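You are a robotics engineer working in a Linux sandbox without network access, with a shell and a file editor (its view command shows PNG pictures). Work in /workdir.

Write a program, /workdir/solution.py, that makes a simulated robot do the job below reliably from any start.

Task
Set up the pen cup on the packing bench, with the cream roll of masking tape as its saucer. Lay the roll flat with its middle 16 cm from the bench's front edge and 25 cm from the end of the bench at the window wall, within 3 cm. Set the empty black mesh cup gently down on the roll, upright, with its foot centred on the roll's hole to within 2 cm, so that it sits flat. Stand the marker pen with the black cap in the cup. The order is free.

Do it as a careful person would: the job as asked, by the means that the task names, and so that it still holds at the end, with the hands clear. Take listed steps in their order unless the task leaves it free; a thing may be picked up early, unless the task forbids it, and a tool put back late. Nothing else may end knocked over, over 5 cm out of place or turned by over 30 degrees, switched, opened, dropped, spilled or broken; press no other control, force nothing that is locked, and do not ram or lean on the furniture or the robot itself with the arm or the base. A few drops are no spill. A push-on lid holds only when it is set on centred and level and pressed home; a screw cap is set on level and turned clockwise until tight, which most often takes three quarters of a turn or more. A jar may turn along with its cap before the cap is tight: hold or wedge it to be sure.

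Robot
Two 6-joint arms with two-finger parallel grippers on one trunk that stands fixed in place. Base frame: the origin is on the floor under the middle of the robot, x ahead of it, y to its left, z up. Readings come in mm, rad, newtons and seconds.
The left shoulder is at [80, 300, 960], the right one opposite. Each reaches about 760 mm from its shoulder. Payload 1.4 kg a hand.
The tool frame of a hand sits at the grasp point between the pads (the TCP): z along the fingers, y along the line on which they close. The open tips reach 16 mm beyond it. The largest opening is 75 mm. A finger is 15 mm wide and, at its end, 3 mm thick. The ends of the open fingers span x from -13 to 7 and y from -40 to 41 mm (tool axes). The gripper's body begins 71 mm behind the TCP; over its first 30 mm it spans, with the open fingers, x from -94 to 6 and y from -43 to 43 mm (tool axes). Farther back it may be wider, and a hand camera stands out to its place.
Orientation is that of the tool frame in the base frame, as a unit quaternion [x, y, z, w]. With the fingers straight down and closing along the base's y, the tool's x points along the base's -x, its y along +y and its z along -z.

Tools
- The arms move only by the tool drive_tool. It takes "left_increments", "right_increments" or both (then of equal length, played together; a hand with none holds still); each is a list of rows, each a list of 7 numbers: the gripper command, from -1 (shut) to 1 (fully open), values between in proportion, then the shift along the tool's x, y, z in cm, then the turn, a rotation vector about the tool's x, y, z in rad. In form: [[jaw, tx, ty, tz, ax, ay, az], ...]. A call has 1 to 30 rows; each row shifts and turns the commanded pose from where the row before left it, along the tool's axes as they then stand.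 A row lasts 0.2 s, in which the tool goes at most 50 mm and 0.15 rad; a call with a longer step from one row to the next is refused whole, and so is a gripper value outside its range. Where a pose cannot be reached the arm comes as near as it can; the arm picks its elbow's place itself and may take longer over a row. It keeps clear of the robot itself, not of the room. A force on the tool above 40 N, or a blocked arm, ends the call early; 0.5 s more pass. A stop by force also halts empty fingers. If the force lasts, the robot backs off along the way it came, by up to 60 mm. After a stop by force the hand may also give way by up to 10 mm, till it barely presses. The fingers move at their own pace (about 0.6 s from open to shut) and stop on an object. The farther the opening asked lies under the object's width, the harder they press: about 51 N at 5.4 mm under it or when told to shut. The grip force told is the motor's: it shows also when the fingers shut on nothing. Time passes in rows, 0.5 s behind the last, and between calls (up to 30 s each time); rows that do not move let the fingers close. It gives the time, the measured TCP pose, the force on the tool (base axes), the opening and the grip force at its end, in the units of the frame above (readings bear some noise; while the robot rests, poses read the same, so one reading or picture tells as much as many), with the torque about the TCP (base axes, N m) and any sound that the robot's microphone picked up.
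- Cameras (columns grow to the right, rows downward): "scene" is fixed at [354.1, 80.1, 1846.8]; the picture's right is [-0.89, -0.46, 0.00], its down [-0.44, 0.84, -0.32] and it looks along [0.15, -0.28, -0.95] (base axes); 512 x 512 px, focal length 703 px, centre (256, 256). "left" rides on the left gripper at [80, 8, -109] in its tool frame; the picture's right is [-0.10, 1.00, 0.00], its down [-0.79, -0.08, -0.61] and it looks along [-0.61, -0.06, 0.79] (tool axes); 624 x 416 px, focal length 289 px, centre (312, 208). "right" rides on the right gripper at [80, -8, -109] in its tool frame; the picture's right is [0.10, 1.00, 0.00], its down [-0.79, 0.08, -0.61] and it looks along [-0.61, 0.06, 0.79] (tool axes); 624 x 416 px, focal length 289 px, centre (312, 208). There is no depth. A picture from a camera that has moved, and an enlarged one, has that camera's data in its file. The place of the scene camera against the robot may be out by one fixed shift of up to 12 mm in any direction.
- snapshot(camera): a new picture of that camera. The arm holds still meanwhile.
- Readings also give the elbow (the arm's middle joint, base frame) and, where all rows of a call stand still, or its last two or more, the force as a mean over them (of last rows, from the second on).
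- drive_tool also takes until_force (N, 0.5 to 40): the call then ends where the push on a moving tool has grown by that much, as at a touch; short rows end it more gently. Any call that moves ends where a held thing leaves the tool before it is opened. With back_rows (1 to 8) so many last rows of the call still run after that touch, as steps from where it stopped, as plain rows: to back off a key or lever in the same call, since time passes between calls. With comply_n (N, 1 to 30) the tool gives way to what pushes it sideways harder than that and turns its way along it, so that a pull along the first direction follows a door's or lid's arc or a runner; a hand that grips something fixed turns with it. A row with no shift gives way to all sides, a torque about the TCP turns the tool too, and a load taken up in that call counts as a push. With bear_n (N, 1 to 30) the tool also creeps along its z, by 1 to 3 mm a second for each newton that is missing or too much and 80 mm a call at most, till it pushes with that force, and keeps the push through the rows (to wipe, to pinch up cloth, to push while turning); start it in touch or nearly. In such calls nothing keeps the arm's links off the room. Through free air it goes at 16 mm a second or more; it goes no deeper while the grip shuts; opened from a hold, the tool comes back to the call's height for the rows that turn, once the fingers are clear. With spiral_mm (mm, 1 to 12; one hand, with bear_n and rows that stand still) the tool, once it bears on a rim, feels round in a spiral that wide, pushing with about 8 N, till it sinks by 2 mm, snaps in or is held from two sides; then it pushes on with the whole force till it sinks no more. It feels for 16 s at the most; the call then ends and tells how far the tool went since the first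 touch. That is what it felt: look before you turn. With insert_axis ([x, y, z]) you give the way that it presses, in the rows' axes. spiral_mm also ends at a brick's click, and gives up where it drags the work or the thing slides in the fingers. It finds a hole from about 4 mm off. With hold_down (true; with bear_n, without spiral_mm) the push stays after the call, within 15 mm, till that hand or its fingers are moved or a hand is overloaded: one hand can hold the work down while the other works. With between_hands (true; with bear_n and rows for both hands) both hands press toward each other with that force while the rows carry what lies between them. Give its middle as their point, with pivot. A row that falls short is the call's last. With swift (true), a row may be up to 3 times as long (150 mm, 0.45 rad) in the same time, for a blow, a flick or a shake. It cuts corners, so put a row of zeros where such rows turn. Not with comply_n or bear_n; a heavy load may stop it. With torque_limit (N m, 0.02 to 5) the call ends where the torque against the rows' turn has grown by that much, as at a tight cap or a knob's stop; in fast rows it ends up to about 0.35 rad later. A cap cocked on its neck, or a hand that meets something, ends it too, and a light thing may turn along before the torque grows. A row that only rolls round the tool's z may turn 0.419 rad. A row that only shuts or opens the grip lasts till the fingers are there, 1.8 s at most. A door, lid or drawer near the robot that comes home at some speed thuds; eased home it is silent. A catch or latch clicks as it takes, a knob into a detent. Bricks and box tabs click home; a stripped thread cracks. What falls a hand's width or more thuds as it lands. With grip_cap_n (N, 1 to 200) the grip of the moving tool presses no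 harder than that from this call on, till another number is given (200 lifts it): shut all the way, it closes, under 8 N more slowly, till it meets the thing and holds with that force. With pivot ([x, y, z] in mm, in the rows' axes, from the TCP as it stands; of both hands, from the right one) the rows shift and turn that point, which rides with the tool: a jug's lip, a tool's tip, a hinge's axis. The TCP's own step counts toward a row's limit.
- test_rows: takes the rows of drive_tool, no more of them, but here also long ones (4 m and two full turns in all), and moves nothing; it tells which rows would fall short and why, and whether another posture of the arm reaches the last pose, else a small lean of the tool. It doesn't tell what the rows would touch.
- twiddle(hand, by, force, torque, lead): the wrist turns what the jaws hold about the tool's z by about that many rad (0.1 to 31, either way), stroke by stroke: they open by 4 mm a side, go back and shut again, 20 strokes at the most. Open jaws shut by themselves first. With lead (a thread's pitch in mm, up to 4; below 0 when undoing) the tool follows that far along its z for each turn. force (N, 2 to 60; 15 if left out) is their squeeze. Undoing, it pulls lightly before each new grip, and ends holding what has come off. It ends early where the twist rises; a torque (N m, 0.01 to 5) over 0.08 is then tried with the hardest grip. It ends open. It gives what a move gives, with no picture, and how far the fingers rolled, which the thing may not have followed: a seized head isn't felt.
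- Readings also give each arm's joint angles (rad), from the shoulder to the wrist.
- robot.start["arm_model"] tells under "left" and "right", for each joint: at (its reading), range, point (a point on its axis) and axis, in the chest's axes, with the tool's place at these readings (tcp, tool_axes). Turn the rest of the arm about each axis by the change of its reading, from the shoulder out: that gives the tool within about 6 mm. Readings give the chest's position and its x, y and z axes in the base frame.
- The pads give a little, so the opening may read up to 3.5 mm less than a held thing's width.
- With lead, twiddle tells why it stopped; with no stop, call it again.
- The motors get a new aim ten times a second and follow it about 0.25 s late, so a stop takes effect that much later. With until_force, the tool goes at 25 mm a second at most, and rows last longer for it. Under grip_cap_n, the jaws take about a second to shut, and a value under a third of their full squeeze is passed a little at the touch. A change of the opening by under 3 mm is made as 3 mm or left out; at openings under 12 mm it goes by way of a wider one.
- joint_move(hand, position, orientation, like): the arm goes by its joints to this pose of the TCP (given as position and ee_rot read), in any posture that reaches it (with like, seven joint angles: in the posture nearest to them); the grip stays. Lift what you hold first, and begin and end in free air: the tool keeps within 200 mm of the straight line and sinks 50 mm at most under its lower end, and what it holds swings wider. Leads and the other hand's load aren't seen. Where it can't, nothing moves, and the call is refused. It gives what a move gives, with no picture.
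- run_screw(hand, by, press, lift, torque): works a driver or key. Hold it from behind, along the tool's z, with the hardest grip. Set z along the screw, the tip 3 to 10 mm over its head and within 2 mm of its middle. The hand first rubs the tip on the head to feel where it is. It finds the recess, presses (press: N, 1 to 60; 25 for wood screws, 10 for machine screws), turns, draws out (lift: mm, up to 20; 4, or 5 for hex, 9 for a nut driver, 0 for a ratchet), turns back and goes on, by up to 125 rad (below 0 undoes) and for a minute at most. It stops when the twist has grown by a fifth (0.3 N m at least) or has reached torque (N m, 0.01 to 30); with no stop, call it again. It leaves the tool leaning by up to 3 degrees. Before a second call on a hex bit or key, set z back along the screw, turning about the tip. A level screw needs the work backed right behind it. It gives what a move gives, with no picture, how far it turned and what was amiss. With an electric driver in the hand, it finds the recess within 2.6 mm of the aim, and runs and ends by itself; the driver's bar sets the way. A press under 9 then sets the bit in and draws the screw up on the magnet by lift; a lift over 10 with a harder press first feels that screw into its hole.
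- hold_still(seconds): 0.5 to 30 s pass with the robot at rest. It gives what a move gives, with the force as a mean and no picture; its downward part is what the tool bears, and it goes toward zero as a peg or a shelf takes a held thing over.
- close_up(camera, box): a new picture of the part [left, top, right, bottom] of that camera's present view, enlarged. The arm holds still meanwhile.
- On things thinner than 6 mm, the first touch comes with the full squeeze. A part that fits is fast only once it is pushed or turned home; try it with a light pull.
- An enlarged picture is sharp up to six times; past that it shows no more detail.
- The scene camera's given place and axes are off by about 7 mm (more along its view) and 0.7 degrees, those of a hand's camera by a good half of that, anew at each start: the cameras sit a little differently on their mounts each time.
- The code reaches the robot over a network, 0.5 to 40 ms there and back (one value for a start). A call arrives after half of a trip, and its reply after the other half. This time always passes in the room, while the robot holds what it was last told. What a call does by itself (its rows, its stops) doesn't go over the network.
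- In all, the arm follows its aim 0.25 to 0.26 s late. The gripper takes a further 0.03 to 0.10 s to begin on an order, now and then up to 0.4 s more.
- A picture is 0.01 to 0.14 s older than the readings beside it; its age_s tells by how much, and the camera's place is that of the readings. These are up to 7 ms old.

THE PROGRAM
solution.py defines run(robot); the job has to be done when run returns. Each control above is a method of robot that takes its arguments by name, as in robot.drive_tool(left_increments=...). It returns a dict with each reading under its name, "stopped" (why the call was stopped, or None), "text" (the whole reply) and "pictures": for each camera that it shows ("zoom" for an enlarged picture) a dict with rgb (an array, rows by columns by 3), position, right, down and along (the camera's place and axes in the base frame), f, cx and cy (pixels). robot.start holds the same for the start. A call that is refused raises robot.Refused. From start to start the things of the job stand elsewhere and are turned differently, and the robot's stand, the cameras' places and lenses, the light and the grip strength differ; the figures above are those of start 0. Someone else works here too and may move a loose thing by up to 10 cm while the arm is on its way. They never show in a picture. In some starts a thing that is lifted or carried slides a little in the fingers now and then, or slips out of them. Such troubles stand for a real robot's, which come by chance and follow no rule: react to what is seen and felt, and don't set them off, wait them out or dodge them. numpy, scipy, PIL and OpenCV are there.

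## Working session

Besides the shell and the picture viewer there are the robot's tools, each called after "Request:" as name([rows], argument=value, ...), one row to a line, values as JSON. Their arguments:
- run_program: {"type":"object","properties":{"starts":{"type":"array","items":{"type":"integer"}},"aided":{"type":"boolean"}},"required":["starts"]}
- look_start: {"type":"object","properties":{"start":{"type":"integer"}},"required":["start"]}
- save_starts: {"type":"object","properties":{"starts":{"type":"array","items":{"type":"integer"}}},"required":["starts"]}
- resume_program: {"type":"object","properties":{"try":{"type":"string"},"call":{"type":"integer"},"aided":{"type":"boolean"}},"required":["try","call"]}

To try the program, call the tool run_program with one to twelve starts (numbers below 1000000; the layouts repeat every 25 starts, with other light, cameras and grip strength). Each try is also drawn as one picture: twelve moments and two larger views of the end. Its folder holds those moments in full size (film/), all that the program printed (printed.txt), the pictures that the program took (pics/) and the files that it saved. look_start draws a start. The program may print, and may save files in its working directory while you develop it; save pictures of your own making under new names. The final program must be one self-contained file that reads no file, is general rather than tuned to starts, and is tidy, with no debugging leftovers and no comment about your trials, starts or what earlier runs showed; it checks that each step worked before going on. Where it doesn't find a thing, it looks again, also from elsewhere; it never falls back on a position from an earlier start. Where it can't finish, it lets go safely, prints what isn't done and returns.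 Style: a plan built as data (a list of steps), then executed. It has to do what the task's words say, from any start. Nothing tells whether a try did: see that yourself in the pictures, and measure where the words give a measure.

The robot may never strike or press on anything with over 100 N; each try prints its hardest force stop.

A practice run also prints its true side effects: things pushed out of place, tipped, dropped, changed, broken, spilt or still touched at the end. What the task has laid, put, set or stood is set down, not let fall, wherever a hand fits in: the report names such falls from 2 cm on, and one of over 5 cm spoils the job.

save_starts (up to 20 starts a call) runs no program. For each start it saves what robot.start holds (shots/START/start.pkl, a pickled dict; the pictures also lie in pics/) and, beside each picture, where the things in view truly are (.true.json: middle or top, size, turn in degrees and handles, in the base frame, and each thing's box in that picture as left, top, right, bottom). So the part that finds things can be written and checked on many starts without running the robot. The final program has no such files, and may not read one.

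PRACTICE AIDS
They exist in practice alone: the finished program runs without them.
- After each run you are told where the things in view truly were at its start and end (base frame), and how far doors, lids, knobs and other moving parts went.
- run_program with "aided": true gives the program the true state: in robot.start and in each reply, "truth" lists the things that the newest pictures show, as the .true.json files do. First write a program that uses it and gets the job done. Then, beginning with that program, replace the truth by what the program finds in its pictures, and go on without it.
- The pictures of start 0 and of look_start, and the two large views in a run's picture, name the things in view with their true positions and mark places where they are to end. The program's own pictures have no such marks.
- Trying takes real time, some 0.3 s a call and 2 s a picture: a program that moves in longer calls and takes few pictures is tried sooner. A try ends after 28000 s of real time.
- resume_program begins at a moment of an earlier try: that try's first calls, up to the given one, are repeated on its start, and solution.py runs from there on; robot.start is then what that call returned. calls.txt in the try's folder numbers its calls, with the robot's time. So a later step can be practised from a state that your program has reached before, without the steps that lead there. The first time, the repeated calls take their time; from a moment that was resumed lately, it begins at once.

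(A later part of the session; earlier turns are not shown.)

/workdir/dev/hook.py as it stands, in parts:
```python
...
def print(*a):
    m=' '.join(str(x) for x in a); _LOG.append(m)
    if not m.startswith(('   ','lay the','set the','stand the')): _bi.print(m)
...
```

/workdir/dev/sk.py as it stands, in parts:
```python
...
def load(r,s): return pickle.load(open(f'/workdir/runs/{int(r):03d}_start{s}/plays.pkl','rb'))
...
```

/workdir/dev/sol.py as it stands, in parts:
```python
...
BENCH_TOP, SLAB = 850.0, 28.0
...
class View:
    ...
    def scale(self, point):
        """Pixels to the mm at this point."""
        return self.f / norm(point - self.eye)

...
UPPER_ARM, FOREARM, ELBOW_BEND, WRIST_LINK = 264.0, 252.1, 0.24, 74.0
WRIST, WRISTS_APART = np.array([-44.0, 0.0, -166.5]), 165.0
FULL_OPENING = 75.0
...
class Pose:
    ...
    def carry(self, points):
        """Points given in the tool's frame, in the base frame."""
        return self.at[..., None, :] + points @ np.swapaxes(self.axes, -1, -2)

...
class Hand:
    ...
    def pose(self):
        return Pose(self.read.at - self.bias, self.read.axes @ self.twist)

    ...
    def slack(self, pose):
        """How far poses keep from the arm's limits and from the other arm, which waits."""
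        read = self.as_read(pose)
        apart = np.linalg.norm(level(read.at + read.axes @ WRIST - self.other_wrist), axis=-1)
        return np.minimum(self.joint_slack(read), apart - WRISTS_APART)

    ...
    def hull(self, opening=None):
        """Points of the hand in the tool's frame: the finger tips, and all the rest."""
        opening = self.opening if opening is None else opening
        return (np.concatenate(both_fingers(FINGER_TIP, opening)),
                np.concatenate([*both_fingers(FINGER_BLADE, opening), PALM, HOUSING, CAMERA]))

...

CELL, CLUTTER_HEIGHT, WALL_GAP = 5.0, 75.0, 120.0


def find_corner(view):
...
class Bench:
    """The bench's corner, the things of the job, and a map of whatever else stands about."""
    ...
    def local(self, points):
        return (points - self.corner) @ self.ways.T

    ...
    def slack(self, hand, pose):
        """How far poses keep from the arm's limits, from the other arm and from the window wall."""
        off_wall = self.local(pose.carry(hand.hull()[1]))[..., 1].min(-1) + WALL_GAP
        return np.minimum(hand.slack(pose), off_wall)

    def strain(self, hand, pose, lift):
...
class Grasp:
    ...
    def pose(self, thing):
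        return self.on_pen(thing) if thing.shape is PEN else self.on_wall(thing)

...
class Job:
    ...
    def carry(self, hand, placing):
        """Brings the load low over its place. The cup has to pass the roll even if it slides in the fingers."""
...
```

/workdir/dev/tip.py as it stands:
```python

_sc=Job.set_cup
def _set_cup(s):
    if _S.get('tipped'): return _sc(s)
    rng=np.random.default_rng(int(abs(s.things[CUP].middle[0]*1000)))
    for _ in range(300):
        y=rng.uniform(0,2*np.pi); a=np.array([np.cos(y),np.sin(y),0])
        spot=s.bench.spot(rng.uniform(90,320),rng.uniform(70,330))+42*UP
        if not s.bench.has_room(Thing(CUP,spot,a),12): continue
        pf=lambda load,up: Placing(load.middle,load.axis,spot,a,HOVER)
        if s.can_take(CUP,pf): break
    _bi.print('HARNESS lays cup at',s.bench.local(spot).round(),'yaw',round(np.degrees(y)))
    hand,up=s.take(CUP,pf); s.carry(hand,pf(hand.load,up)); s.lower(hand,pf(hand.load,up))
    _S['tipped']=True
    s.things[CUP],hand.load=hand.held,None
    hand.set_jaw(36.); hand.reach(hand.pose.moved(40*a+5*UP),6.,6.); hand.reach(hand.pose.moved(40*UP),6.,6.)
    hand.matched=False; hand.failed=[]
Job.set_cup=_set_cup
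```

```bash
cd /workdir && python3 - <<'E'
import json,glob
for s in (0,23):
    t=json.load(open(glob.glob(f'shots/{s}/pics/*scene*.true.json')[0]))
    for x in (t if isinstance(t,list) else t.get('things',t)):
        print(s,str(x)[:260])
E
cat dev/fake.py | head -80; cat dev/flie.py
```

```text
0 {'name': 'masking tape', 'centre': [522.0, -182.0, 862.0], 'size': [112.0, 112.0, 25.0], 'yaw': -156.0, 'tilt': 0, 'foot_top_z': [850.0, 875.0], 'box': [204, 225, 280, 304]}
0 {'name': 'pen pot', 'centre': [665.0, -205.0, 899.0], 'size': [80.0, 80.0, 98.0], 'yaw': 38.0, 'tilt': 0, 'foot_top_z': [850.0, 948.0], 'box': [129, 160, 193, 237]}
0 {'name': 'marker pen', 'centre': [406.0, -24.0, 859.0], 'size': [135.0, 20.0, 18.0], 'yaw': -87.0, 'tilt': 0, 'foot_top_z': [850.0, 868.0], 'box': [238, 350, 288, 445]}
0 {'name': 'pick-up card', 'centre': [530.0, 130.0, 850.0], 'size': [127.0, 76.0, 0.0], 'yaw': -86.0, 'tilt': 0, 'foot_top_z': [850.0, 850.0], 'box': [86, 403, 176, 512]}
0 {'name': 'rubber stamp', 'centre': [690.0, 150.0, 889.0], 'size': [62.0, 32.0, 78.0], 'yaw': -82.0, 'tilt': 0, 'foot_top_z': [850.0, 928.0], 'handles': [[690.0, 150.0, 911.0]], 'box': [0, 391, 42, 441]}
0 {'name': 'top drawer', 'centre': [611.0, 30.0, 641.0], 'handles': [[387.0, 30.0, 745.0]], 'moves': 'slides', 'axis': [-1.0, 0.0, 0.0], 'now': 0.0, 'shut_open': [0.0, 328.0], 'box': [223, 381, 289, 509]}
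0 {'name': 'parcel scale', 'centre': [805.0, 400.0, 1060.0], 'size': [380.0, 470.0, 420.0], 'yaw': -90.0, 'tilt': 0, 'foot_top_z': [850.0, 1270.0], 'box': [0, 467, 68, 512]}
23 {'name': 'masking tape', 'centre': [337.0, -169.0, 862.0], 'size': [112.0, 112.0, 25.0], 'yaw': 180.0, 'tilt': 0, 'foot_top_z': [850.0, 875.0], 'box': [184, 322, 245, 384]}
23 {'name': 'pen pot', 'centre': [620.0, -78.0, 899.0], 'size': [80.0, 80.0, 98.0], 'yaw': -129.0, 'tilt': 0, 'foot_top_z': [850.0, 948.0], 'box': [351, 319, 410, 371]}
23 {'name': 'marker pen', 'centre': [341.0, 81.0, 859.0], 'size': [135.0, 20.0, 18.0], 'yaw': -95.0, 'tilt': 0, 'foot_top_z': [850.0, 868.0], 'box': [238, 201, 271, 264]}
23 {'name': 'parcel scale tare button', 'centre': [506.0, 340.0, 914.0], 'handles': [[506.0, 340.0, 916.0]], 'moves': 'slides', 'axis': [0.51, 0.0, -0.86], 'now': -0.0, 'shut_open': [0.0, 2.0], 'box': [365, 123, 374, 132]}
23 {'name': 'pick-up card', 'centre': [430.0, 130.0, 850.0], 'size': [127.0, 76.0, 0.0], 'yaw': -86.0, 'tilt': 0, 'foot_top_z': [850.0, 850.0], 'box': [279, 191, 327, 256]}
23 {'name': 'rubber stamp', 'centre': [590.0, 150.0, 889.0], 'size': [62.0, 32.0, 78.0], 'yaw': -82.0, 'tilt': 0, 'foot_top_z': [850.0, 928.0], 'handles': [[590.0, 150.0, 911.0]], 'box': [375, 216, 399, 249]}
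23 {'name': 'parcel scale', 'centre': [705.0, 400.0, 1060.0], 'size': [380.0, 470.0, 420.0], 'yaw': -90.0, 'tilt': 0, 'foot_top_z': [850.0, 1270.0], 'box': [334, 21, 512, 232]}
23 {'name': 'tape dispenser', 'centre': [750.0, -180.0, 886.0], 'size': [150.0, 58.0, 72.0], 'yaw': 0.0, 'tilt': 0, 'foot_top_z': [850.0, 922.0], 'box': [389, 396, 480, 453]}
23 {'name': 'ink pad', 'centre': [754.0, 130.0, 857.0], 'size': [110.0, 72.0, 14.0], 'yaw': -90.0, 'tilt': 0, 'foot_top_z': [850.0, 864.0], 'box': [439, 234, 487, 296]}
"""offline planner test: perfect readings, perception replaced by truth"""
import sys,pickle,io,contextlib,time; sys.path.insert(0,'/workdir/dev')
import sol,lay,numpy as np
from sol import *
from multiprocessing import Pool
np.set_printoptions(precision=1,suppress=True,linewidth=200)
NAME={ROLL:'masking tape',CUP:'pen pot',PEN:'marker pen'}
class R:
    class Refused(Exception): pass
    def __init__(s,i): s.start=pickle.load(open(f'/workdir/shots/{i}/start.pkl','rb'))
    def snapshot(s,camera): return s.start
W={}; LOG=[]
def play(s,rows):
    s.aim=rows[-1]
    s.read=s.aim; s.parked=False; LOG.append(len(rows))
    if s.jaw>-0.99: s.opening=(s.jaw+1)*37.5
    elif s.load is None: s.opening={ROLL:18,CUP:5,PEN:16}[W['target']]
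Hand.play=play
def sink(s,pose,near=0):
    s.nudge(pose.at-s.pose.at+5*UP*(near>5)); return 0.0
Hand.sink=sink
Hand.find_mount=lambda s,v:None
def survey(s):
    for h in s.hands: s.park(h)
    if s.bench is None:
        v=View(s.robot.start['pictures']['scene'])
        s.bench=Bench(*find_corner(v)); off=W['off']=s.bench.corner-np.r_[W['corner'],850]
        for h in s.hands: h.read=h.aim=h.read; h.bias=-off+W['rng'].normal(size=3)*4; h.twist=turn(W['rng'].normal(size=3)*0.025)
        for sh,t in W['orig'].items(): s.things[sh]=Thing(sh,t.middle+off,t.axis)
        for h in s.hands:
            k=h.read; h.read=W['start'][h.name]; h.hide_from(v); h.read=k
        s.bench.map_clutter(v)
        for sh,t in W['th'].items(): s.things[sh]=Thing(sh,t.middle+off,t.axis)
    s.bench.pen_stands=abs(s.things[PEN].axis[2])>0.7
    for sh in (ROLL,CUP,PEN): s.settle(s.things[sh])
Job.survey=survey
Job.recheck=lambda s,sh:set(sh)
def home_in(s,hand,shape,*a):
    W['target']=shape; hand.matched=True; return True
Job.home_in=home_in
Job.sight=lambda s,v,sh,sp:s.things[sh]
Hand.look=lambda s:None
Hand.match=lambda s,a,b,p:setattr(s,'matched',True)
Job.check_load=lambda s,h:None
_ch=Job.choose
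def choose(s,shape,*a):
    r=_ch(s,shape,*a); W['ch'][shape.name]=r[0] and (r[0].name[0],round(np.degrees(r[1].tilt)),round(np.degrees(r[1].turn)),r[1].side); return r
Job.choose=choose
def one(a):
    i,seed=a; rng=np.random.default_rng(seed*100+i); W.clear(); LOG.clear(); T=lay.truth(i); c=np.array(lay.corner(i),float)[:2]
    th={}
    for sh,n in NAME.items():
        y=np.radians(T[n]['yaw']); th[sh]=Thing(sh,np.array(T[n]['centre']),np.array([np.cos(y),np.sin(y),0]) if sh is PEN else UP)
    W['orig']=dict(th); mv=''
    if seed:
        sh=[ROLL,CUP,PEN][seed%3]
        for _ in range(1000):
            d=unit(level(rng.normal(size=3)))*rng.uniform(55,100); t=Thing(sh,th[sh].middle+d,turn(UP*rng.uniform(-.3,.3))@th[sh].axis)
            sk=t.skin()
            if (sk[:,:2]-c).min()>5 and all(Bench.gap(sk,o).min()>5 for k,o in th.items() if k is not sh) and norm(t.middle[:2]-c-[300,450])>100 and norm(t.middle[:2]-c-[460,120])>110 and (sk[:,1]-c[1]).max()<470: break
        th[sh]=t; mv=f"{sh.name}->{t.middle[:2]-c}"
    r=R(i); W.update(th=th,corner=c,rng=rng,ch={})
    W['start']={n:Pose(np.array(r.start[n+'_position']),Rotation.from_quat(r.start[n+'_ee_rot']).as_matrix()) for n in ('left','right')}
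    o=io.StringIO(); t0=time.time()
    with contextlib.redirect_stdout(o):
        try: run(r)
        except Exception:
            import traceback; print(traceback.format_exc())
    L=o.getvalue().strip().split('\n')
    return i,seed,mv,L,dict(W['ch']),sum(LOG),time.time()-t0
if __name__=='__main__':
    seeds=range(int(sys.argv[1]),int(sys.argv[2]),3 if "-3" in sys.argv else 1); sys.argv=[a for a in sys.argv if a!="-3"]; ii=[int(x) for x in sys.argv[3:]] or range(25)
    bad=0
    with Pool(2) as p:
        for i,seed,mv,L,ch,rows,dt in p.imap(one,[(i,s) for s in seeds for i in ii]):
            bad+=L[-1]!='all done'
            tr=[l for l in L if not l.startswith(('lay the','set the','stand the','not done','all done'))]
            if tr or L[-1]!="all done" or len(L)>5 or ch["pen"][3]<0: print('BAD' if L[-1]!='all done' else 'ok ',i,seed,mv,list(ch.values())[-1],len(L),[(l[:44],tr.count(l)) for l in dict.fromkeys(tr)][:3],flush=True)
    print('bad',bad)
"""flie.py N: offline planner with the cup lying on its side, roll at its place"""
import sys; sys.path.insert(0,'/workdir/dev')
from fake import *
import fake,collections
def lie(seed):
    i=seed%25; rng=np.random.default_rng(seed); W.clear(); LOG.clear(); T=lay.truth(i); c=np.array(lay.corner(i),float)[:2]
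    th={}
    for sh,n in NAME.items():
        y=np.radians(T[n]['yaw']); th[sh]=Thing(sh,np.array(T[n]['centre']),np.array([np.cos(y),np.sin(y),0]) if sh is PEN else UP)
    W['orig']=dict(th)
    g=np.r_[c+[160,250],862.5]; th[ROLL]=Thing(ROLL,g,UP)
    for _ in range(1000):
        p=level(g+rng.uniform(0,1)*(th[CUP].middle-g))+np.r_[rng.normal(size=2)*60,890]; y=rng.uniform(0,2*np.pi)
        t=Thing(CUP,p,np.array([np.cos(y),np.sin(y),0])); sk=t.skin()
        if (p[:2]-c).min()>30 and all(Bench.gap(sk,o).min()>0 for k,o in th.items() if k is not CUP) and norm(p[:2]-c-[300,450])>100 and norm(p[:2]-c-[460,120])>120 and (sk[:,1]-c[1]).max()<470: break
    th[CUP]=t
    r=R(i); W.update(th=th,corner=c,rng=rng,ch={})
    W['start']={n:Pose(np.array(r.start[n+'_position']),Rotation.from_quat(r.start[n+'_ee_rot']).as_matrix()) for n in ('left','right')}
    o=io.StringIO()
    with contextlib.redirect_stdout(o):
        try: run(r)
        except Exception:
            import traceback; print(traceback.format_exc())
    L=o.getvalue().strip().split('\n'); w=level(p-[60,-300,0])
    return seed,p[:2]-c,norm(w),(np.degrees(y-np.arctan2(w[1],w[0]))+180)%360-180,L,W['ch'].get('cup')
if __name__=='__main__':
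    ss=range(int(sys.argv[1])) if len(sys.argv)==2 else [int(x) for x in sys.argv[2:]]
    with Pool(2) as p: res=p.map(lie,ss,1)
    for seed,loc,d,yaw,L,ch in sorted(res,key=lambda r:r[3]):
        tr=[l for l in L if not l.startswith(('lay the','set the','stand the','not done','all done'))]
        print('BAD' if L[-1]!='all done' else 'ok ',seed,loc.round(),'D%.0f yaw%.0f'%(d,yaw),ch,len(L),[(l[-24:],tr.count(l)) for l in dict.fromkeys(tr)][:2])
    print('ok',sum(r[4][-1]=='all done' for r in res),len(res))
```

View /workdir/start0/pics/000_left.png

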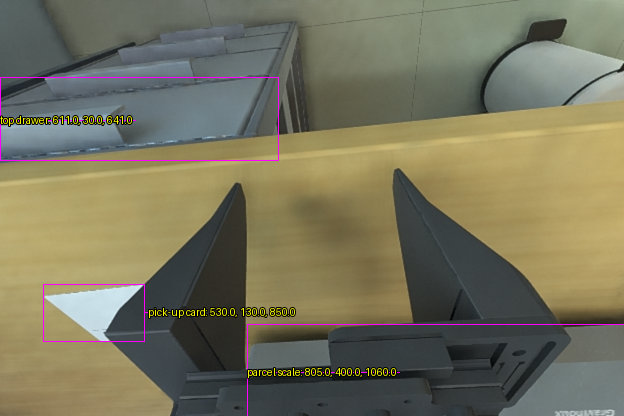

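```bash
cd /workdir
python3 - <<'E'
import sys; sys.path.insert(0,'dev'); from ed import *
sub(B,'''CELL, CLUTTER_HEIGHT, WALL_GAP = 5.0, 75.0, 120.0
''','''CELL, CLUTTER_HEIGHT, WALL_GAP = 5.0, 75.0, 120.0
SCALE_CORNER, SCALE_HEIGHT = np.array([180.0, 510.0]), 95.0  # the parcel scale, which the camera may not show
''')
sub(B,'''        """How far poses keep from the arm's limits, from the other arm and from the window wall."""
        off_wall = self.local(pose.carry(hand.hull()[1]))[..., 1].min(-1) + WALL_GAP
        return np.minimum(hand.slack(pose), off_wall)
''','''        """How far poses keep from the arm's limits, from the other arm, from the window wall and from the scale."""
        off_wall = self.local(pose.carry(hand.hull()[1]))[..., 1].min(-1) + WALL_GAP
        wrist = pose.at + pose.axes @ WRIST
        off_scale = np.maximum((SCALE_CORNER - self.local(wrist)).max(-1), wrist[..., 2] - BENCH_TOP - SCALE_HEIGHT)
        return np.min([hand.slack(pose), off_wall, off_scale - WRIST_RADIUS], 0)
''')
sub(H,'''WRIST, WRISTS_APART = np.array([-44.0, 0.0, -166.5]), 165.0''','''WRIST, WRIST_RADIUS, WRISTS_APART = np.array([-44.0, 0.0, -166.5]), 58.0, 165.0''')
E
./build.sh && awk 'length>120' solution.py; cat build.sh; cat dev/sol.py; (time python3 dev/fake.py 0 7) > /tmp/fake.txt 2>&1; grep -E 'BAD|^bad|real' /tmp/fake.txt | cut -c1-200; wc -l /tmp/fake.txt
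```

```text
1506 solution.py
#!/bin/bash
cd /workdir; cat src/1_see.py src/2_hand.py src/3_bench.py src/4_job.py > dev/sol.py; cp dev/sol.py solution.py
if [ "$1" = dev ]; then cat dev/hook.py $2 >> solution.py; fi
python3 -c "import solution" && wc -l solution.py
"""Lays the tape roll at its place on the bench, sets the mesh cup on it and stands the marker in the cup.

Things are found by fitting their outlines to the pictures. All places are kept as the scene camera sees
them; each hand learns from its own camera how its readings differ from that. Lengths are in mm.
"""
import copy
from dataclasses import dataclass
from itertools import product
from typing import Callable

import cv2
import numpy as np
from scipy.spatial.transform import Rotation, Slerp

FROM_FRONT, FROM_END = 160.0, 250.0
BENCH_TOP, SLAB = 850.0, 28.0
UP = np.array([0.0, 0.0, 1.0])
DARK, BRIGHT, PALE, MESH = range(4)
RANDOM = np.random.default_rng(0)


class Trouble(Exception):
    """A step went otherwise than planned: the robot lets go, looks again and retries."""


def unit(vector):
    vector = np.asarray(vector, float)
    return vector / np.maximum(np.linalg.norm(vector, axis=-1, keepdims=True), 1e-9)


def level(vector):
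    return np.asarray(vector, float) * [1, 1, 0]


def norm(vector):
    return float(np.linalg.norm(vector))


def turn(rotvec):
    return Rotation.from_rotvec(rotvec).as_matrix()


def rotvec_of(matrix):
    return Rotation.from_matrix(matrix).as_rotvec()


def angle_between(a, b):
    return float(np.arctan2(norm(np.cross(a, b)), np.dot(a, b)))


def swing_onto(a, b):
    """The least turn that takes direction a to direction b."""
    return turn(unit(np.cross(a, b)) * angle_between(a, b))


# ---------------------------------------------------------------- the things and how they are seen

@dataclass(frozen=True)
class Shape:
    """A solid of revolution; heights count along its axis from its middle, and each edge names the cue that
    is high on its inner side."""
    name: str
    radius: float
    length: float
    corners: tuple  # radius, height, outer (1) or inner (-1) wall, upper (1) or lower (-1) face, cue
    marks: tuple    # radius, height, the face's normal, the way to the inner side (both radial, axial), cue
    flanks: tuple   # radius, from height, to height, cue
    sure: float     # share of the outline that has to match
    bands: tuple = ()  # inner and outer radius, from and to height, of black parts against which no edge shows


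ROLL = Shape("roll", 56.0, 25.0,
             corners=((56, 12.5, 1, 1, PALE), (56, -12.5, 1, -1, PALE)),
             marks=((40.7, 12.5, (0, 1), (1, 0), BRIGHT),),
             flanks=((56, -11, 11, PALE),), sure=0.55)
CUP = Shape("cup", 40.0, 98.0,
            corners=((40.8, 49, 1, 1, DARK), (40.8, 42.9, 1, -1, DARK), (37.8, 49, -1, 1, DARK),
                     (37.8, 42.7, -1, -1, DARK), (39.6, -49, 1, -1, DARK), (41, -39.5, 1, 1, DARK)),
            marks=(),
            flanks=((39.4, -36, 39, MESH), (40.8, 44.5, 47.5, MESH)), sure=0.55,
            bands=((37.8, 40.8, 42.9, 49), (0, 40.1, -49, -39.5)))
PEN = Shape("pen", 9.0, 135.0,
            corners=((7.2, 67.5, 1, 1, DARK), (8.2, -67.5, 1, -1, DARK)),
            marks=((8.5, 18.7, (1, 0), (0, -1), BRIGHT), (8.3, -59.5, (1, 0), (0, 1), BRIGHT)),
            flanks=((8.8, 22, 62, DARK), (8.4, -57, 16, PALE)), sure=0.7)


@dataclass
class Thing:
    """A shape at a place. The cup's axis points to its mouth, the pen's to its cap."""
    shape: Shape
    middle: np.ndarray
    axis: np.ndarray
    quality: float = 0.0
    share: float = 0.0

    def along(self, height):
        return self.middle + height * self.axis

    @property
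    def foot(self):
        return self.along(-np.sign(self.axis[2]) * self.shape.length / 2)

    @property
    def tilt(self):
        return angle_between(self.axis, UP)

    @property
    def top(self):
        return self.middle[2] + half_height(self.shape, self.axis)

    @property
    def bottom(self):
        return self.middle[2] - half_height(self.shape, self.axis)

    @property
    def sure(self):
        return self.quality >= self.shape.sure

    @property
    def askew(self):
        return angle_between(self.axis, self.levelled().axis)

    def levelled(self):
        """The thing standing plumb or lying level, whichever is nearer."""
        stands = self.shape is not PEN and abs(self.axis[2]) > 0.7
        return Thing(self.shape, self.middle, np.sign(self.axis[2]) * UP if stands else unit(level(self.axis)))

    def apart(self, other, distance):
        return norm(level(self.middle - other.middle)) > distance or angle_between(self.axis, other.axis) > 0.17

    def skin(self):
        """Points on the circles round its ends and its middle."""
        first = unit(np.cross(self.axis, [0.3, 0.5, 0.1]))
        ring = turn(np.outer(np.arange(12) * np.pi / 6, self.axis)) @ first * self.shape.radius
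        return np.concatenate([self.along(k * self.shape.length) + ring for k in (-0.5, 0, 0.5)])


def half_height(shape, axis):
    upright = np.minimum(np.abs(axis[..., 2]), 1)
    return upright * shape.length / 2 + np.sqrt(1 - upright ** 2) * shape.radius


def eye_frames(middle, axis, eye):
    """For things at these places, the rows (towards the eye, sideways, axis)."""
    out = eye - middle
    first = unit(out - np.sum(out * axis, -1, keepdims=True) * axis)
    return np.stack([first, np.cross(axis, first), axis], -2)


def outline(thing, eye):
    """The edge points that show, in the thing's eye frame, with their tangents, inward directions and cues."""
    shape = thing.shape
    far, _, high = eye_frames(thing.middle, thing.axis, eye) @ (eye - thing.middle)
    parts = []

    def circle(radius, height, inward, cue, shows):
        angle = np.linspace(-np.pi, np.pi, int(np.clip(1.2 * radius, 16, 64)), endpoint=False) + 0.04
        out = np.c_[np.cos(angle), np.sin(angle), 0 * angle]
        out = out[shows(far * out[:, 0] - radius, high - height)]
        parts.append((radius * out + height * UP, np.cross(UP, out), inward[0] * out + inward[1] * UP,
                      np.full(len(out), cue)))

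    for radius, height, wall, face, cue in shape.corners:
        circle(radius, height, (-wall, -face), cue, lambda a, b: (wall * a > 0) != (face * b > 0))
    for radius, height, normal, inward, cue in shape.marks:
        circle(radius, height, inward, cue, lambda a, b: normal[0] * a + normal[1] * b > 0.15 * np.hypot(a, b))
    for radius, low, top, cue in shape.flanks:
        if far > 1.5 * radius:
            heights = np.linspace(low, top, max(3, int((top - low) / 5)))[:, None]
            ones = np.ones_like(heights)
            for sign in (1, -1):
                out = np.array([radius / far, sign * np.sqrt(1 - (radius / far) ** 2), 0.0])
                parts.append((radius * out + heights * UP, ones * UP, -ones * out, np.full(len(heights), cue)))
    points, tangents, inward, cues = (np.concatenate(column) for column in zip(*parts))
    keep = np.ones(len(points), bool)
    rays = points - 0.6 * inward - [far, 0, high]
    nearest = -far * rays[:, 0] / np.sum(rays[:, :2] ** 2, 1)
    for inner, outer, low, top in shape.bands:
        ends = np.sort(np.outer(1 / (rays[:, 2] + 1e-9), [low - high, top - high]))
        shares = np.c_[ends, np.clip(nearest, *ends.T)]
        radii = np.hypot(far + shares * rays[:, :1], shares * rays[:, 1:2])
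        keep &= (radii.min(1) > outer) | (radii.max(1) < inner)
    return points[keep], tangents[keep], inward[keep], cues[keep]


def disc(radius):
    return cv2.getStructuringElement(cv2.MORPH_ELLIPSE, (2 * round(radius) + 1,) * 2)


def robust_step(rows, offset, weight, prior, drift, scale):
    """A least-squares step that pays little heed to stray edges; prior and drift tie it to the first guess."""
    step = np.zeros(rows.shape[1])
    for width in (3 * scale, 2 * scale, scale, scale):
        w = weight / (1 + ((offset - rows @ step) / width) ** 2) ** 2
        step = np.linalg.solve(rows.T @ (rows * w[:, None]) + prior, rows.T @ (w * offset) - prior @ drift)
    return step


class View:
    """A picture with its camera, and maps of its colours relative to the bench's wood."""

    def __init__(self, picture, wood=None):
        self.eye = np.array(picture["position"], float)
        self.axes = np.array([picture["right"], picture["down"], picture["along"]], float).T
        self.f = picture["f"]
        self.centre = np.array([picture["cx"], picture["cy"]]) - 0.5
        rgb = cv2.GaussianBlur(picture["rgb"].astype(np.float32), (0, 0), 0.6) + 8
        self.height, self.width = rgb.shape[:2]
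        grey = rgb.mean(2)
        warm = np.log(rgb[..., 0] / rgb[..., 2])
        lit = grey > 0.7 * np.median(grey)
        woody = lit & (warm > max(0.2, np.percentile(warm[lit], 92) - 0.15))
        if wood is None or woody.mean() > 0.08:
            woody = woody if woody.any() else lit
            wood = np.median(warm[woody]), np.median(grey[woody])
        self.wood = wood
        self.warm = warm - wood[0]
        self.light = np.log(grey / wood[1])
        shade = np.sqrt(grey / wood[1])
        pale = np.clip(-self.warm / 0.4, -0.2, 1.3) * np.clip((self.light + 0.9) / 0.4, 0, 1)
        black = 0.6 * np.clip(-self.warm / 0.7, 0, 1) - shade / 0.4
        zoom = self.f / max(self.eye[2] - BENCH_TOP, 150)
        solid = cv2.morphologyEx(black, cv2.MORPH_OPEN, disc(0.6 * zoom))
        filled = cv2.morphologyEx(black, cv2.MORPH_CLOSE, disc(2.0 * zoom))
        self.cues = np.stack([solid, shade / 0.25, pale, filled]).astype(np.float32)
        self.hidden = np.zeros((self.height, self.width), np.uint8)

    def copy(self):
        twin = copy.copy(self)
        twin.hidden = self.hidden.copy()
        return twin

    def project(self, points):
        local = (np.asarray(points, float) - self.eye) @ self.axes
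        return local[..., :2] / np.maximum(local[..., 2:], 1.0) * self.f + self.centre

    def on_plane(self, pixels, height):
        rays = np.c_[(pixels - self.centre) / self.f, np.ones(len(pixels))] @ self.axes.T
        return self.eye + rays * ((height - self.eye[2]) / np.minimum(rays[:, 2:], -1e-3))

    def scale(self, point):
        """Pixels to the mm at this point."""
        return self.f / norm(point - self.eye)

    def index(self, pixels):
        x, y = np.moveaxis(np.round(pixels).astype(int), -1, 0)
        return np.clip(y, 0, self.height - 1), np.clip(x, 0, self.width - 1)

    def hide(self, points, margin=3):
        """Leaves what lies behind the convex hull of these points out of all fits."""
        hull = cv2.convexHull(np.clip(self.project(points), -4000, 4000).round().astype(np.int32))
        cv2.fillConvexPoly(self.hidden, hull, 1)
        cv2.polylines(self.hidden, [hull], True, 1, 2 * int(margin) + 1)

    def shows(self, pixels):
        y, x = self.index(pixels)
        return (x > 2) & (x < self.width - 3) & (y > 2) & (y < self.height - 3) & (self.hidden[y, x] == 0)

    def edge_frame(self, points, tangents, inward):
        """The pixels of edge points, and the edges' outward normals in the picture."""
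        pixels = self.project(points)
        normals = unit(self.project(points + 0.1 * tangents) - pixels)[..., ::-1] * [1, -1]
        wrong = np.sum(normals * (self.project(points + 0.1 * inward) - pixels), -1, keepdims=True) > 0
        return pixels, np.where(wrong, -normals, normals)

    def nearest_edges(self, pixels, normals, cues, reach):
        """The offset along each normal to the likeliest step down of its cue, and that step's size."""
        offsets = np.arange(-reach - 2, reach + 2.01, 0.5)
        profile = np.zeros((len(pixels), len(offsets)), np.float32)
        for aside in (-1.0, 0.0, 1.0):
            base = pixels + aside * normals[:, ::-1] * [1, -1]
            grid = (base[:, None] + offsets[None, :, None] * normals[:, None]).astype(np.float32)
            for cue in np.unique(cues):
                profile[cues == cue] += cv2.remap(self.cues[cue], grid[cues == cue], None, cv2.INTER_LINEAR,
                                                  borderMode=cv2.BORDER_REPLICATE) / 3
        step = (profile[:, :-6] + profile[:, 1:-5] - profile[:, 5:-1] - profile[:, 6:]) / 2
        before, here, after = step[:, :-2], step[:, 1:-1], step[:, 2:]
        offsets = offsets[4:-4]
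        merit = np.where((here >= before) & (here > after), np.minimum(here, 1), 0) * np.exp(-(offsets / reach) ** 2)
        best = np.arange(len(pixels)), merit.argmax(1)
        bend = np.minimum(before[best] + after[best] - 2 * here[best], -1e-6)
        fine = np.clip(0.25 * (before[best] - after[best]) / bend, -0.25, 0.25)
        return offsets[best[1]] + fine, np.where(merit[best] > 0, here[best], 0)

    def pull(self, points, tangents, inward, cues, reach):
        """Which edge points show; for these their offsets to the picture's edges, the weights of the offsets,
        and how a shift of each point moves it across its edge. None if too few show."""
        pixels, normals = self.edge_frame(points, tangents, inward)
        seen = self.shows(pixels)
        if seen.sum() < 12:
            return None
        pixels, normals = pixels[seen], normals[seen]
        offset, size = self.nearest_edges(pixels, normals, cues[seen], reach)
        depth = (points[seen] - self.eye) @ self.axes[:, 2]
        slope = np.c_[self.f * normals, -np.sum(normals * (pixels - self.centre), 1)] / depth[:, None] @ self.axes.T
        return seen, offset, np.clip((size - 0.1) / 0.15, 0, 1), slope

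    def contrast(self, points, tangents, inward, cues, maps, gap):
        """For each set of edge points, how well the blurred cue maps fall across its edges."""
        pixels, normals = self.edge_frame(points, tangents, inward)
        inner, outer = (maps[(cues, *self.index(pixels + way * gap * normals))] for way in (-1, 1))
        return np.where(self.shows(pixels), np.clip(inner - outer, -0.3, 0.6), 0.1).mean(-1)

    def refine(self, guess, shift=10.0, swing=0.1):
        """Fits a thing's outline from a near guess; shift and swing (rad) say how far it is likely to be off.
        Shadow and glare blur smooth flanks, so their width is left a little free."""
        thing = Thing(guess.shape, np.array(guess.middle, float), guess.axis)
        scale = self.scale(thing.middle)
        prior = np.diag(2.0 / np.r_[np.broadcast_to(shift, 3), np.broadcast_to(swing, 3), scale, scale] ** 2)
        drift = np.zeros(8)
        widest = int(np.clip(4 * scale, 4, 10))
        for reach in (widest, widest, 4, 3, 3, 3):
            points, tangents, inward, cues = outline(thing, self.eye)
            frame = eye_frames(thing.middle, thing.axis, self.eye)
            pulled = self.pull(thing.middle + points @ frame, tangents @ frame, inward @ frame, cues, reach)
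            if pulled is None:
                return Thing(guess.shape, guess.middle, guess.axis)
            seen, offset, weight, slope = pulled
            flanks = tangents[seen, 2:] * (cues[seen, None] == [DARK, PALE])
< truncated lines 326-1192 >
...(costs):
                if costs[k] >= best[0]:
                    break
                back = poses.axes[k].T
                load = Thing(shape, back @ (thing.middle - poses.at[k]), back @ thing.axis)
                cost = costs[k] + placing_for(load, back @ UP).best(self.bench, hand, shape)[1]
                if cost < best[0] and self.can_come_over(hand, thing, poses[k], hovers[k]):
                    best = cost, hand, ways[k][0]
        return best[1:]

    def can_come_over(self, hand, thing, pose, hover):
        over = self.raised(hand, pose.moved(hover), 3)
        return self.bench.slack(hand, over) > 3 and self.stand_off(hand, thing, pose, 38) is not None

    def can_take(self, shape, placing_for, to_stand=False):
        return self.choose(shape, placing_for, self.hands, to_stand)[0] is not None

    def stand_off(self, hand, thing, pose, margin):
        """A pose short of a grasp, within reach, from which the camera shows the whole thing, if there is one."""
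        out = hand.outward(pose.at)
        if thing.shape is PEN:
            shift, axes = 70 * UP - 20 * out - 10 * pose.heading, pose.axes
        elif thing.tilt > 1:
            shift, axes = pose.axes @ [15, 0, -90], pose.axes
        else:
            back, up = (55, 65) if thing.shape is ROLL else (95, 42)
            shift = up * UP - back * pose.heading
            axes = tilted(pose.heading, min(angle_between(pose.axes[:, 2], -UP), np.radians(48)))
        for nearer, lean, share in product((0, 30, 60, 100), (0.0, 0.15, 0.3, 0.5), (1.0, 0.75)):
            off = Pose(pose.at + share * shift - nearer * out, turn(lean * np.cross(out, UP)) @ axes)
            off = self.raised(hand, off, margin)
            if self.bench.slack(hand, off) > 5:
                return off
        return None

    def go_to_see(self, hand, thing, grasp, margin):
        pose = self.stand_off(hand, thing, grasp.pose(thing), margin)
        if pose is None:
            raise Trouble(f"the {hand.name} hand has no place to see the {thing.shape.name} from")
        self.travel(hand, pose, margin)

    def first_sight(self, hand, shape, grasp):
        """Ties the hand's frame to a thing from short of the grasp; False if the thing has been moved. Unless
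        the hand sees it where it is known to be, a later picture of the scene has to show it still there."""
        thing = self.things[shape]
        margin, spread = (26, 8.0) if hand.matched else (38, 18.0)
        self.go_to_see(hand, thing, grasp, margin)
        view, pose = hand.look(), hand.pose
        saw = self.recheck(self.things)
        if self.things[shape] is not thing:
            return False
        seen = self.sight(view, shape, spread)
        if shape not in saw and (not hand.matched or seen.apart(thing, 20)):
            self.park(hand)
            if shape not in self.recheck(self.things):
                raise Trouble(f"the {shape.name} is not to be seen")
            if self.things[shape] is not thing:
                return False
        hand.match(seen, thing, pose)
        if hand.parked:
            self.go_to_see(hand, thing, grasp, 26)
        return True

    def approach(self, shape, placing_for, to_stand):
        """Brings a hand over a thing, by sight. Tells the hand, the pose for the grasp and the one over it."""
        for _ in range(4):
            hand, grasp = self.choose(shape, placing_for, self.hands, to_stand)
            if hand is None:
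                raise Trouble(f"no hand can take the {shape.name} where it is")
            self.park(self.left if hand is self.right else self.right)
            self.attempt = hand, grasp.pose(self.things[shape])
            hand.set_jaw(OPENING[shape])
            if not self.first_sight(hand, shape, grasp):
                continue
            thing, grasp = self.things[shape], self.choose(shape, placing_for, (hand,), to_stand)[1]
            if grasp is None:
                continue
            pose = grasp.pose(thing)
            self.attempt = hand, pose
            over = pose.moved(grasp.hover(thing))
            self.travel(hand, over, 12, 16.0)
            hand.reach(over, 4.0)
            if self.home_in(hand, shape, 4.0, 14):
                return hand, pose, over
        raise Trouble(f"the {shape.name} doesn't stay put")

    def take(self, shape, placing_for, to_stand=False):
        hand, pose, over = self.approach(shape, placing_for, to_stand)
        thing = self.things[shape]
        if shape is not PEN and thing.tilt > 0.1:
            hand.reach(over, 2.0)
            hand.reach(pose)
        elif hand.sink(pose.moved(10 * UP), 0.0) > 6:
            raise Trouble(f"the fingers met something over the {shape.name}")
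        if not self.home_in(hand, shape, 2.5, 9):
            raise Trouble(f"the {shape.name} is not between the fingers")
        miss = level(pose.at - hand.pose.at)
        if norm(miss) > 4:
            hand.reach(Pose(hand.pose.at + miss, pose.axes), 3.0, tries=2)
        if hand.sink(pose, 4.0 if shape is PEN else 0.0) > 6:
            raise Trouble(f"the fingers met something over the {shape.name}")
        hand.set_jaw(0.0)
        low, high = WIDTH[shape]
        if not low < hand.opening < high:
            raise Trouble(f"the fingers missed the {shape.name}")
        hand.hold(thing)
        self.attempt = None
        was_up = hand.pose.axes.T @ UP
        hand.origin = thing, was_up, hand.bias, hand.twist
        hand.reach(hand.pose.moved(24 * UP - 4 * hand.outward(pose.at)), 5.0, 6.0)
        self.check_load(hand)
        return hand, was_up

    def carry(self, hand, placing):
        """Brings the load low over its place. The cup has to pass the roll even if it slides in the fingers."""
        height = 40 if hand.load.shape is CUP else 30
        pose, cost = placing.best(self.bench, hand, hand.load.shape)
        if not np.isfinite(cost):
            raise Trouble(f"the {hand.load.shape.name} can't be put down as it is held")
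        for margin in (20, 12, 6, 3):
            over = self.raised(hand, pose.moved(height * UP), margin)
            if self.bench.slack(hand, over) > 4:
                break
        self.travel(hand, over, height, 16.0)
        hand.reach(over, 4.0)

    def lower(self, hand, placing):
        """Lowers the load until its place bears it."""
        shape = hand.load.shape
        pose, _ = placing.best(self.bench, hand, shape, near=hand.pose)
        hand.reach(Pose(level(pose.at) + max(hand.pose.at[2], pose.at[2] + 16) * UP, pose.axes), 2.0)
        if hand.sink(pose.moved(-1.5 * UP), 11.0 if shape is PEN else 5.5) > 14:
            raise Trouble(f"the {shape.name} met something on its way down")

    def release(self, hand):
        """Opens the fingers and draws them off what they held."""
        thing = hand.held
        self.things[thing.shape], hand.load = thing, None
        if thing.shape is PEN and abs(thing.axis[2]) > 0.7:
            hand.set_jaw(46.0)
            hand.reach(hand.pose.moved(32 * UP - 12 * hand.pose.heading), 6.0, 6.0)
            hand.reach(hand.pose.moved(10 * UP - 60 * hand.pose.heading), 8.0)
        else:
            hand.set_jaw(hand.opening + 15)
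            hand.reach(hand.pose.moved(HOVER * UP), 6.0, 6.0)

    def shift(self, shape, spot_of, pointing=None):
        """Takes a thing and puts it down flat at the spot that spot_of tells."""
        def placing_for(load, up):
            return flat_on(spot_of(), pointing)(load, up)

        hand, was_up = self.take(shape, placing_for)
        others = set(self.things) - self.bench.riders(shape)
        self.recheck(others)
        for _ in range(3):
            spot = spot_of()
            self.carry(hand, placing_for(hand.load, was_up))
            self.check_load(hand)
            self.recheck(others)
            if norm(spot_of() - spot) < 15:
                self.lower(hand, placing_for(hand.load, was_up))
                self.release(hand)
                return
        raise Trouble(f"the place for the {shape.name} doesn't stay put")

    def give_up_load(self, hand):
        """Puts what the hand holds back where it came from, or else down where it is."""
        thing, was_up, hand.bias, hand.twist = hand.origin
        placing = flat_on(level(thing.middle) + thing.bottom * UP, thing.axis)(hand.load, was_up)
        try:
            self.carry(hand, placing)
            self.lower(hand, placing)
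        except Trouble:
            if hand.opening >= WIDTH[hand.load.shape][0]:
                hand.sink(hand.pose.moved((BENCH_TOP - hand.held.bottom) * UP), 4.0)
        self.release(hand)

    def make_safe(self):
        """After trouble: notes a grasp that has failed, puts down what is held, and draws the fingers clear."""
        if self.attempt:
            (hand, pose), self.attempt = self.attempt, None
            hand.failed.append(pose)
        for hand in (hand for hand in self.hands if not hand.parked):
            try:
                if hand.load and hand.opening >= WIDTH[hand.load.shape][0]:
                    self.give_up_load(hand)
                else:
                    if hand.load:
                        self.things[hand.load.shape], hand.load = hand.held, None
                    hand.set_jaw(max(hand.opening, 30.0))
                    hand.reach(hand.pose.moved(HOVER * UP), 8.0, 6.0)
            except Trouble as trouble:
                hand.load = None
                print(trouble)
            hand.matched = False

    # -- the steps

    def roll_spot(self):
        blocking = self.in_the_way()
        if blocking:
            raise Trouble(f"the {blocking[0].name} is in the roll's way")
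        return self.bench.goal

    def in_the_way(self):
        return [shape for shape in (PEN, CUP) if self.bench.gap(self.bench.goal, self.things[shape]) < ROLL.radius + 4]

    def set_aside(self, shape):
        """Puts the cup or the pen on a free place near an arm, where it is easy to take again."""
        def bother(rest):
            base = min((hand.base for hand in self.hands), key=lambda base: norm(base - rest.middle))
            way = level(rest.middle - base)
            return max(norm(way), 400) + 0.2 * norm(rest.middle - now) + 60 * unit(way) @ rest.axis

        now = self.things[shape].middle
        axes = (self.bench.ways[1], -self.bench.ways[1]) if shape is PEN else (UP,)
        rests = [Thing(shape, self.bench.spot(back, along) + half_height(shape, axis) * UP, axis)
                 for back in range(35, 300, 35) for along in range(65, 480, 35) for axis in axes]
        for rest in sorted((rest for rest in rests if self.bench.has_room(rest, 35)), key=bother)[:24]:
            spot = level(rest.middle) + BENCH_TOP * UP
            if norm(rest.middle - now) > 25 and self.can_take(shape, flat_on(spot, rest.axis)):
                self.shift(shape, lambda: spot, rest.axis)
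                return
        raise Trouble(f"the {shape.name} can't be put aside")

    def roll_lies(self):
        roll = self.things[ROLL]
        return roll.tilt < 0.07 and norm(level(roll.middle - self.bench.goal)) < 18

    def lay_roll(self):
        roll = self.things[ROLL]
        covering = [shape for shape in (PEN, CUP) if self.bench.gap(roll.middle, self.things[shape]) < ROLL.radius - 8]
        blocking = [shape for shape in covering + self.in_the_way() if shape is CUP or not self.bench.pen_stands]
        if blocking:
            self.set_aside(blocking[0])
        else:
            self.shift(ROLL, self.roll_spot)

    def cup_sits(self):
        offset = self.things[CUP].foot - self.things[ROLL].along(ROLL.length / 2)
        if self.things[CUP].tilt > 0.06:
            return False
        return norm(offset) < 19.5 if self.bench.pen_stands else norm(offset) < 15 and offset @ self.bench.ways[0] > 3

    def cup_spot(self):
        if not self.roll_lies():
            raise Trouble("the roll is no longer at its place")
        return self.things[ROLL].along(ROLL.length / 2) + CUP_OFFSET * self.bench.ways[0]

    def set_cup(self):
        if not self.bench.pen_stands and self.bench.gap(self.things[ROLL].middle, self.things[PEN]) < CUP.radius + 4:
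            self.set_aside(PEN)
        else:
            self.shift(CUP, self.cup_spot)

    def into_cup(self, load, was_up=None):
        cup = self.things[CUP]
        return into(cup, unit(level(cup.middle - self.things[ROLL].middle)))(load, was_up)

    def stand_pen(self):
        if not self.can_take(PEN, self.into_cup, to_stand=True):
            self.set_aside(PEN)
            return
        hand, _ = self.take(PEN, self.into_cup, to_stand=True)
        self.recheck({CUP})
        placing = self.into_cup(hand.load)
        pose, cost = placing.best(self.bench, hand, PEN)
        if not np.isfinite(cost):
            raise Trouble("the pen can't be stood up as it is held")
        # The wrist sags anew when it is raised, so the cup is measured from near that posture, with room to spare.
        dip = max(0.0, angle_between(pose.axes[:, 2], -UP) - np.radians(56)) * np.cross(UP, pose.heading)
        before = self.raised(hand, Pose(pose.at + 12 * UP - 100 * pose.heading, turn(dip) @ pose.axes), 40)
        self.travel(hand, before, 40, 14.0)
        self.check_load(hand)
        if not self.home_in(hand, CUP, 12.0, 30):
            raise Trouble("the cup is no longer on the roll")
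        placing = self.into_cup(hand.load)
        pose, _ = placing.best(self.bench, hand, PEN, near=hand.pose)
        over = pose.moved(placing.lift * UP)
        hand.reach(Pose(level(hand.pose.at) + over.at[2] * UP, pose.axes), 5.0, 16.0)
        self.check_load(hand)
        pose, _ = self.into_cup(hand.load).best(self.bench, hand, PEN, near=hand.pose)
        hand.reach(pose.moved(placing.lift * UP), 3.0, 14.0)
        self.lower(hand, self.into_cup(hand.load))
        self.release(hand)


@dataclass
class Step:
    name: str
    done: Callable[[], bool]
    do: Callable[[], None]
    tries: int = 7


def run(robot):
    job = Job(robot)
    plan = [
        Step("lay the roll at its place", job.roll_lies, job.lay_roll),
        Step("set the cup on the roll", job.cup_sits, job.set_cup),
        Step("stand the pen in the cup", lambda: job.bench.pen_stands, job.stand_pen),
    ]
    left, blind = plan, 0
    while blind < 3:
        try:
            job.survey()
            left, blind = [step for step in plan if not step.done()], 0
            if not left or left[0].tries == 0:
                break
            left[0].tries -= 1
            print(left[0].name)
            left[0].do()
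        except (Trouble, robot.Refused) as trouble:
            print(trouble)
            blind += 1
            job.make_safe()
    for step in left:
        print("not done:", step.name)
    if not left:
        print("all done")
BAD 7 4 cup->[396.3 242.8] None 17 [('no hand can take the cup where it is', 7)]
bad 1
real	3m42.282s
13 /tmp/fake.txt
```

```bash
cd /workdir; (time python3 dev/flie.py 40) 2>&1 | grep -E '^ok [0-9]+ [0-9]+$|real'; ./build.sh dev dev/tip.py
```

```text
ok 27 40
real	0m36.734s
1638 solution.py
```

Request:
run_program(starts=[73,71], aided=true)

```text
start 73: the program ran to its end; ended at 265 s after 235 calls; force stops 0; side effects: none; picture: runs/032_start73/film.png
truly, at the start (base frame, mm): masking tape middle [337.0, -169.0, 862.0], turned 180.0 degrees; pen pot middle [620.0, -78.0, 899.0], turned -129.0 degrees; marker pen middle [341.0, 81.0, 859.0], turned -95.0 degrees; parcel scale tare button middle [506.0, 340.0, 914.0], slid to -0.0 (shut 0.0, open 2.0); pick-up card middle [430.0, 130.0, 850.0], turned -86.0 degrees; rubber stamp middle [590.0, 150.0, 889.0], turned -82.0 degrees; parcel scale middle [705.0, 400.0, 1060.0], turned -90.0 degrees; tape dispenser middle [750.0, -180.0, 886.0], turned 0.0 degrees; ink pad middle [754.0, 130.0, 857.0], turned -90.0 degrees
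truly, at the end (base frame, mm): masking tape middle [455.0, -52.0, 862.0], turned -176.0 degrees; pen pot middle [460.0, -52.0, 924.0], turned -91.0 degrees; marker pen middle [483.0, -52.0, 946.0], turned -164.0 degrees; parcel scale tare button middle [506.0, 340.0, 914.0], slid to -0.0 (shut 0.0, open 2.0); pick-up card middle [430.0, 130.0, 850.0], turned -86.0 degrees; rubber stamp middle [590.0, 150.0, 889.0], turned -82.0 degrees; parcel scale middle [705.0, 400.0, 1060.0], turned -90.0 degrees
truly, parts that move: parcel scale tare button slides from 0 (shut) to 2 (open) mm: -0 at the start, -0 to -0 on the way, -0 at the end; top drawer slides from 0 (shut) to 328 (open) mm: 0 at the start, 0 to 0 on the way, 0 at the end; ink pad lid turns from 0 (shut) to 170 (open) degrees: 170 at the start, 170 to 170 on the way, 170 at the end
HARNESS lays cup at [132. 121.] yaw 264
all done
cpu 35.3 calls 235 pics 72

start 71: the program ran to its end; ended at 321 s after 262 calls; force stops 0; side effects: none; picture: runs/032_start71/film.png
truly, at the start (base frame, mm): masking tape middle [459.0, -133.0, 862.0], turned 1.0 degrees; pen pot middle [585.0, -218.0, 899.0], turned -59.0 degrees; marker pen middle [366.0, 63.0, 859.0], turned 91.0 degrees; pick-up card middle [430.0, 130.0, 850.0], turned -86.0 degrees; rubber stamp middle [590.0, 150.0, 889.0], turned -82.0 degrees; parcel scale middle [705.0, 400.0, 1060.0], turned -90.0 degrees; tape dispenser middle [750.0, -180.0, 886.0], turned 0.0 degrees; ink pad middle [754.0, 130.0, 857.0], turned -90.0 degrees
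truly, at the end (base frame, mm): masking tape middle [455.0, -50.0, 862.0], turned 1.0 degrees; pen pot middle [463.0, -49.0, 924.0], turned -67.0 degrees; marker pen middle [484.0, -51.0, 946.0], turned -160.0 degrees; parcel scale tare button middle [506.0, 340.0, 914.0], slid to -0.0 (shut 0.0, open 2.0); pick-up card middle [430.0, 130.0, 850.0], turned -86.0 degrees; rubber stamp middle [590.0, 150.0, 889.0], turned -82.0 degrees; parcel scale middle [705.0, 400.0, 1060.0], turned -90.0 degrees
truly, parts that move: parcel scale tare button slides from 0 (shut) to 2 (open) mm: -0 at the start, -0 to -0 on the way, -0 at the end; top drawer slides from 0 (shut) to 328 (open) mm: 0 at the start, 0 to 0 on the way, 0 at the end; ink pad lid turns from 0 (shut) to 170 (open) degrees: 170 at the start, 170 to 170 on the way, 170 at the end
HARNESS lays cup at [291. 172.] yaw 263
the right hand was stopped: stopped in row 16 (right hand): the held thing left the tool; the commanded pose is now the measured one
HARNESS lays cup at [224. 143.] yaw 119
all done
cpu 48.0 calls 262 pics 82
```

```bash
cd /workdir && cat dev/res.py; sed -n 80,95p runs/031_start73/calls.txt | cut -c1-120; ./build.sh dev dev/res.py
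```

```text
_run2=run
def run(robot):
    st=robot.start
    for n in ('left','right'):
        if n not in st['pictures']:
            st['pictures'][n]=robot.snapshot(camera=n)['pictures'][n]
    _bi.print([k for k in st])
    _run2(robot)
80 89.6 s drive_tool
81 90.7 s drive_tool
82 93.0 s drive_tool
83 94.1 s drive_tool
84 96.5 s drive_tool
85 98.0 s drive_tool
86 102.6 s drive_tool
87 102.6 s snapshot
88 103.0 s close_up
89 104.6 s close_up
90 106.2 s close_up
91 108.7 s close_up
92 109.3 s close_up
93 110.6 s close_up
94 112.3 s drive_tool
95 116.3 s drive_tool
1629 solution.py
```

Request:
resume_program(try="031_start73", call=87, aided=true)

```text
start 73: the program ran to its end; ended at 151 s after 56 calls; force stops 0; side effects: pen pot tipped; picture: runs/033_start73/film.png
truly, at the start (base frame, mm): masking tape middle [337.0, -169.0, 862.0], turned 180.0 degrees; pen pot middle [620.0, -78.0, 899.0], turned -129.0 degrees; marker pen middle [341.0, 81.0, 859.0], turned -95.0 degrees; parcel scale tare button middle [506.0, 340.0, 914.0], slid to -0.0 (shut 0.0, open 2.0); pick-up card middle [430.0, 130.0, 850.0], turned -86.0 degrees; rubber stamp middle [590.0, 150.0, 889.0], turned -82.0 degrees; parcel scale middle [705.0, 400.0, 1060.0], turned -90.0 degrees; tape dispenser middle [750.0, -180.0, 886.0], turned 0.0 degrees; ink pad middle [754.0, 130.0, 857.0], turned -90.0 degrees
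truly, at the end (base frame, mm): masking tape middle [455.0, -51.0, 862.0], turned -176.0 degrees; pen pot middle [595.0, -27.0, 890.0], turned -38.0 degrees; marker pen middle [341.0, 81.0, 859.0], turned -95.0 degrees; parcel scale tare button middle [506.0, 340.0, 914.0], slid to -0.0 (shut 0.0, open 2.0); pick-up card middle [430.0, 130.0, 850.0], turned -86.0 degrees; rubber stamp middle [590.0, 150.0, 889.0], turned -82.0 degrees; unlabelled parcel middle [420.0, 820.0, 885.0], turned -96.0 degrees; parcel scale middle [705.0, 400.0, 1060.0], turned -90.0 degrees
truly, parts that move: parcel scale tare button slides from 0 (shut) to 2 (open) mm: -0 at the start, -0 to -0 on the way, -0 at the end; ink pad lid turns from 0 (shut) to 170 (open) degrees: 170 at the start, 170 to 170 on the way, 170 at the end
['stopped', 'text', 't', 'left_position', 'left_ee_rot', 'left_wrist_force', 'left_moment', 'left_opening', 'left_finger_force', 'left_joint angles', 'left_elbow', 'right_position', 'right_ee_rot', 'right_wrist_force', 'right_moment', 'right_opening', 'right_finger_force', 'right_joint angles', 'right_elbow', 'chest position', 'chest axes', 'taken', 'truth', 'pictures', 'arm_model']
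no hand can take the cup where it is
no hand can take the cup where it is
no hand can take the cup where it is
no hand can take the cup where it is
no hand can take the cup where it is
no hand can take the cup where it is
no hand can take the cup where it is
not done: set the cup on the roll
not done: stand the pen in the cup
cpu 46.0 calls 54 pics 54
```

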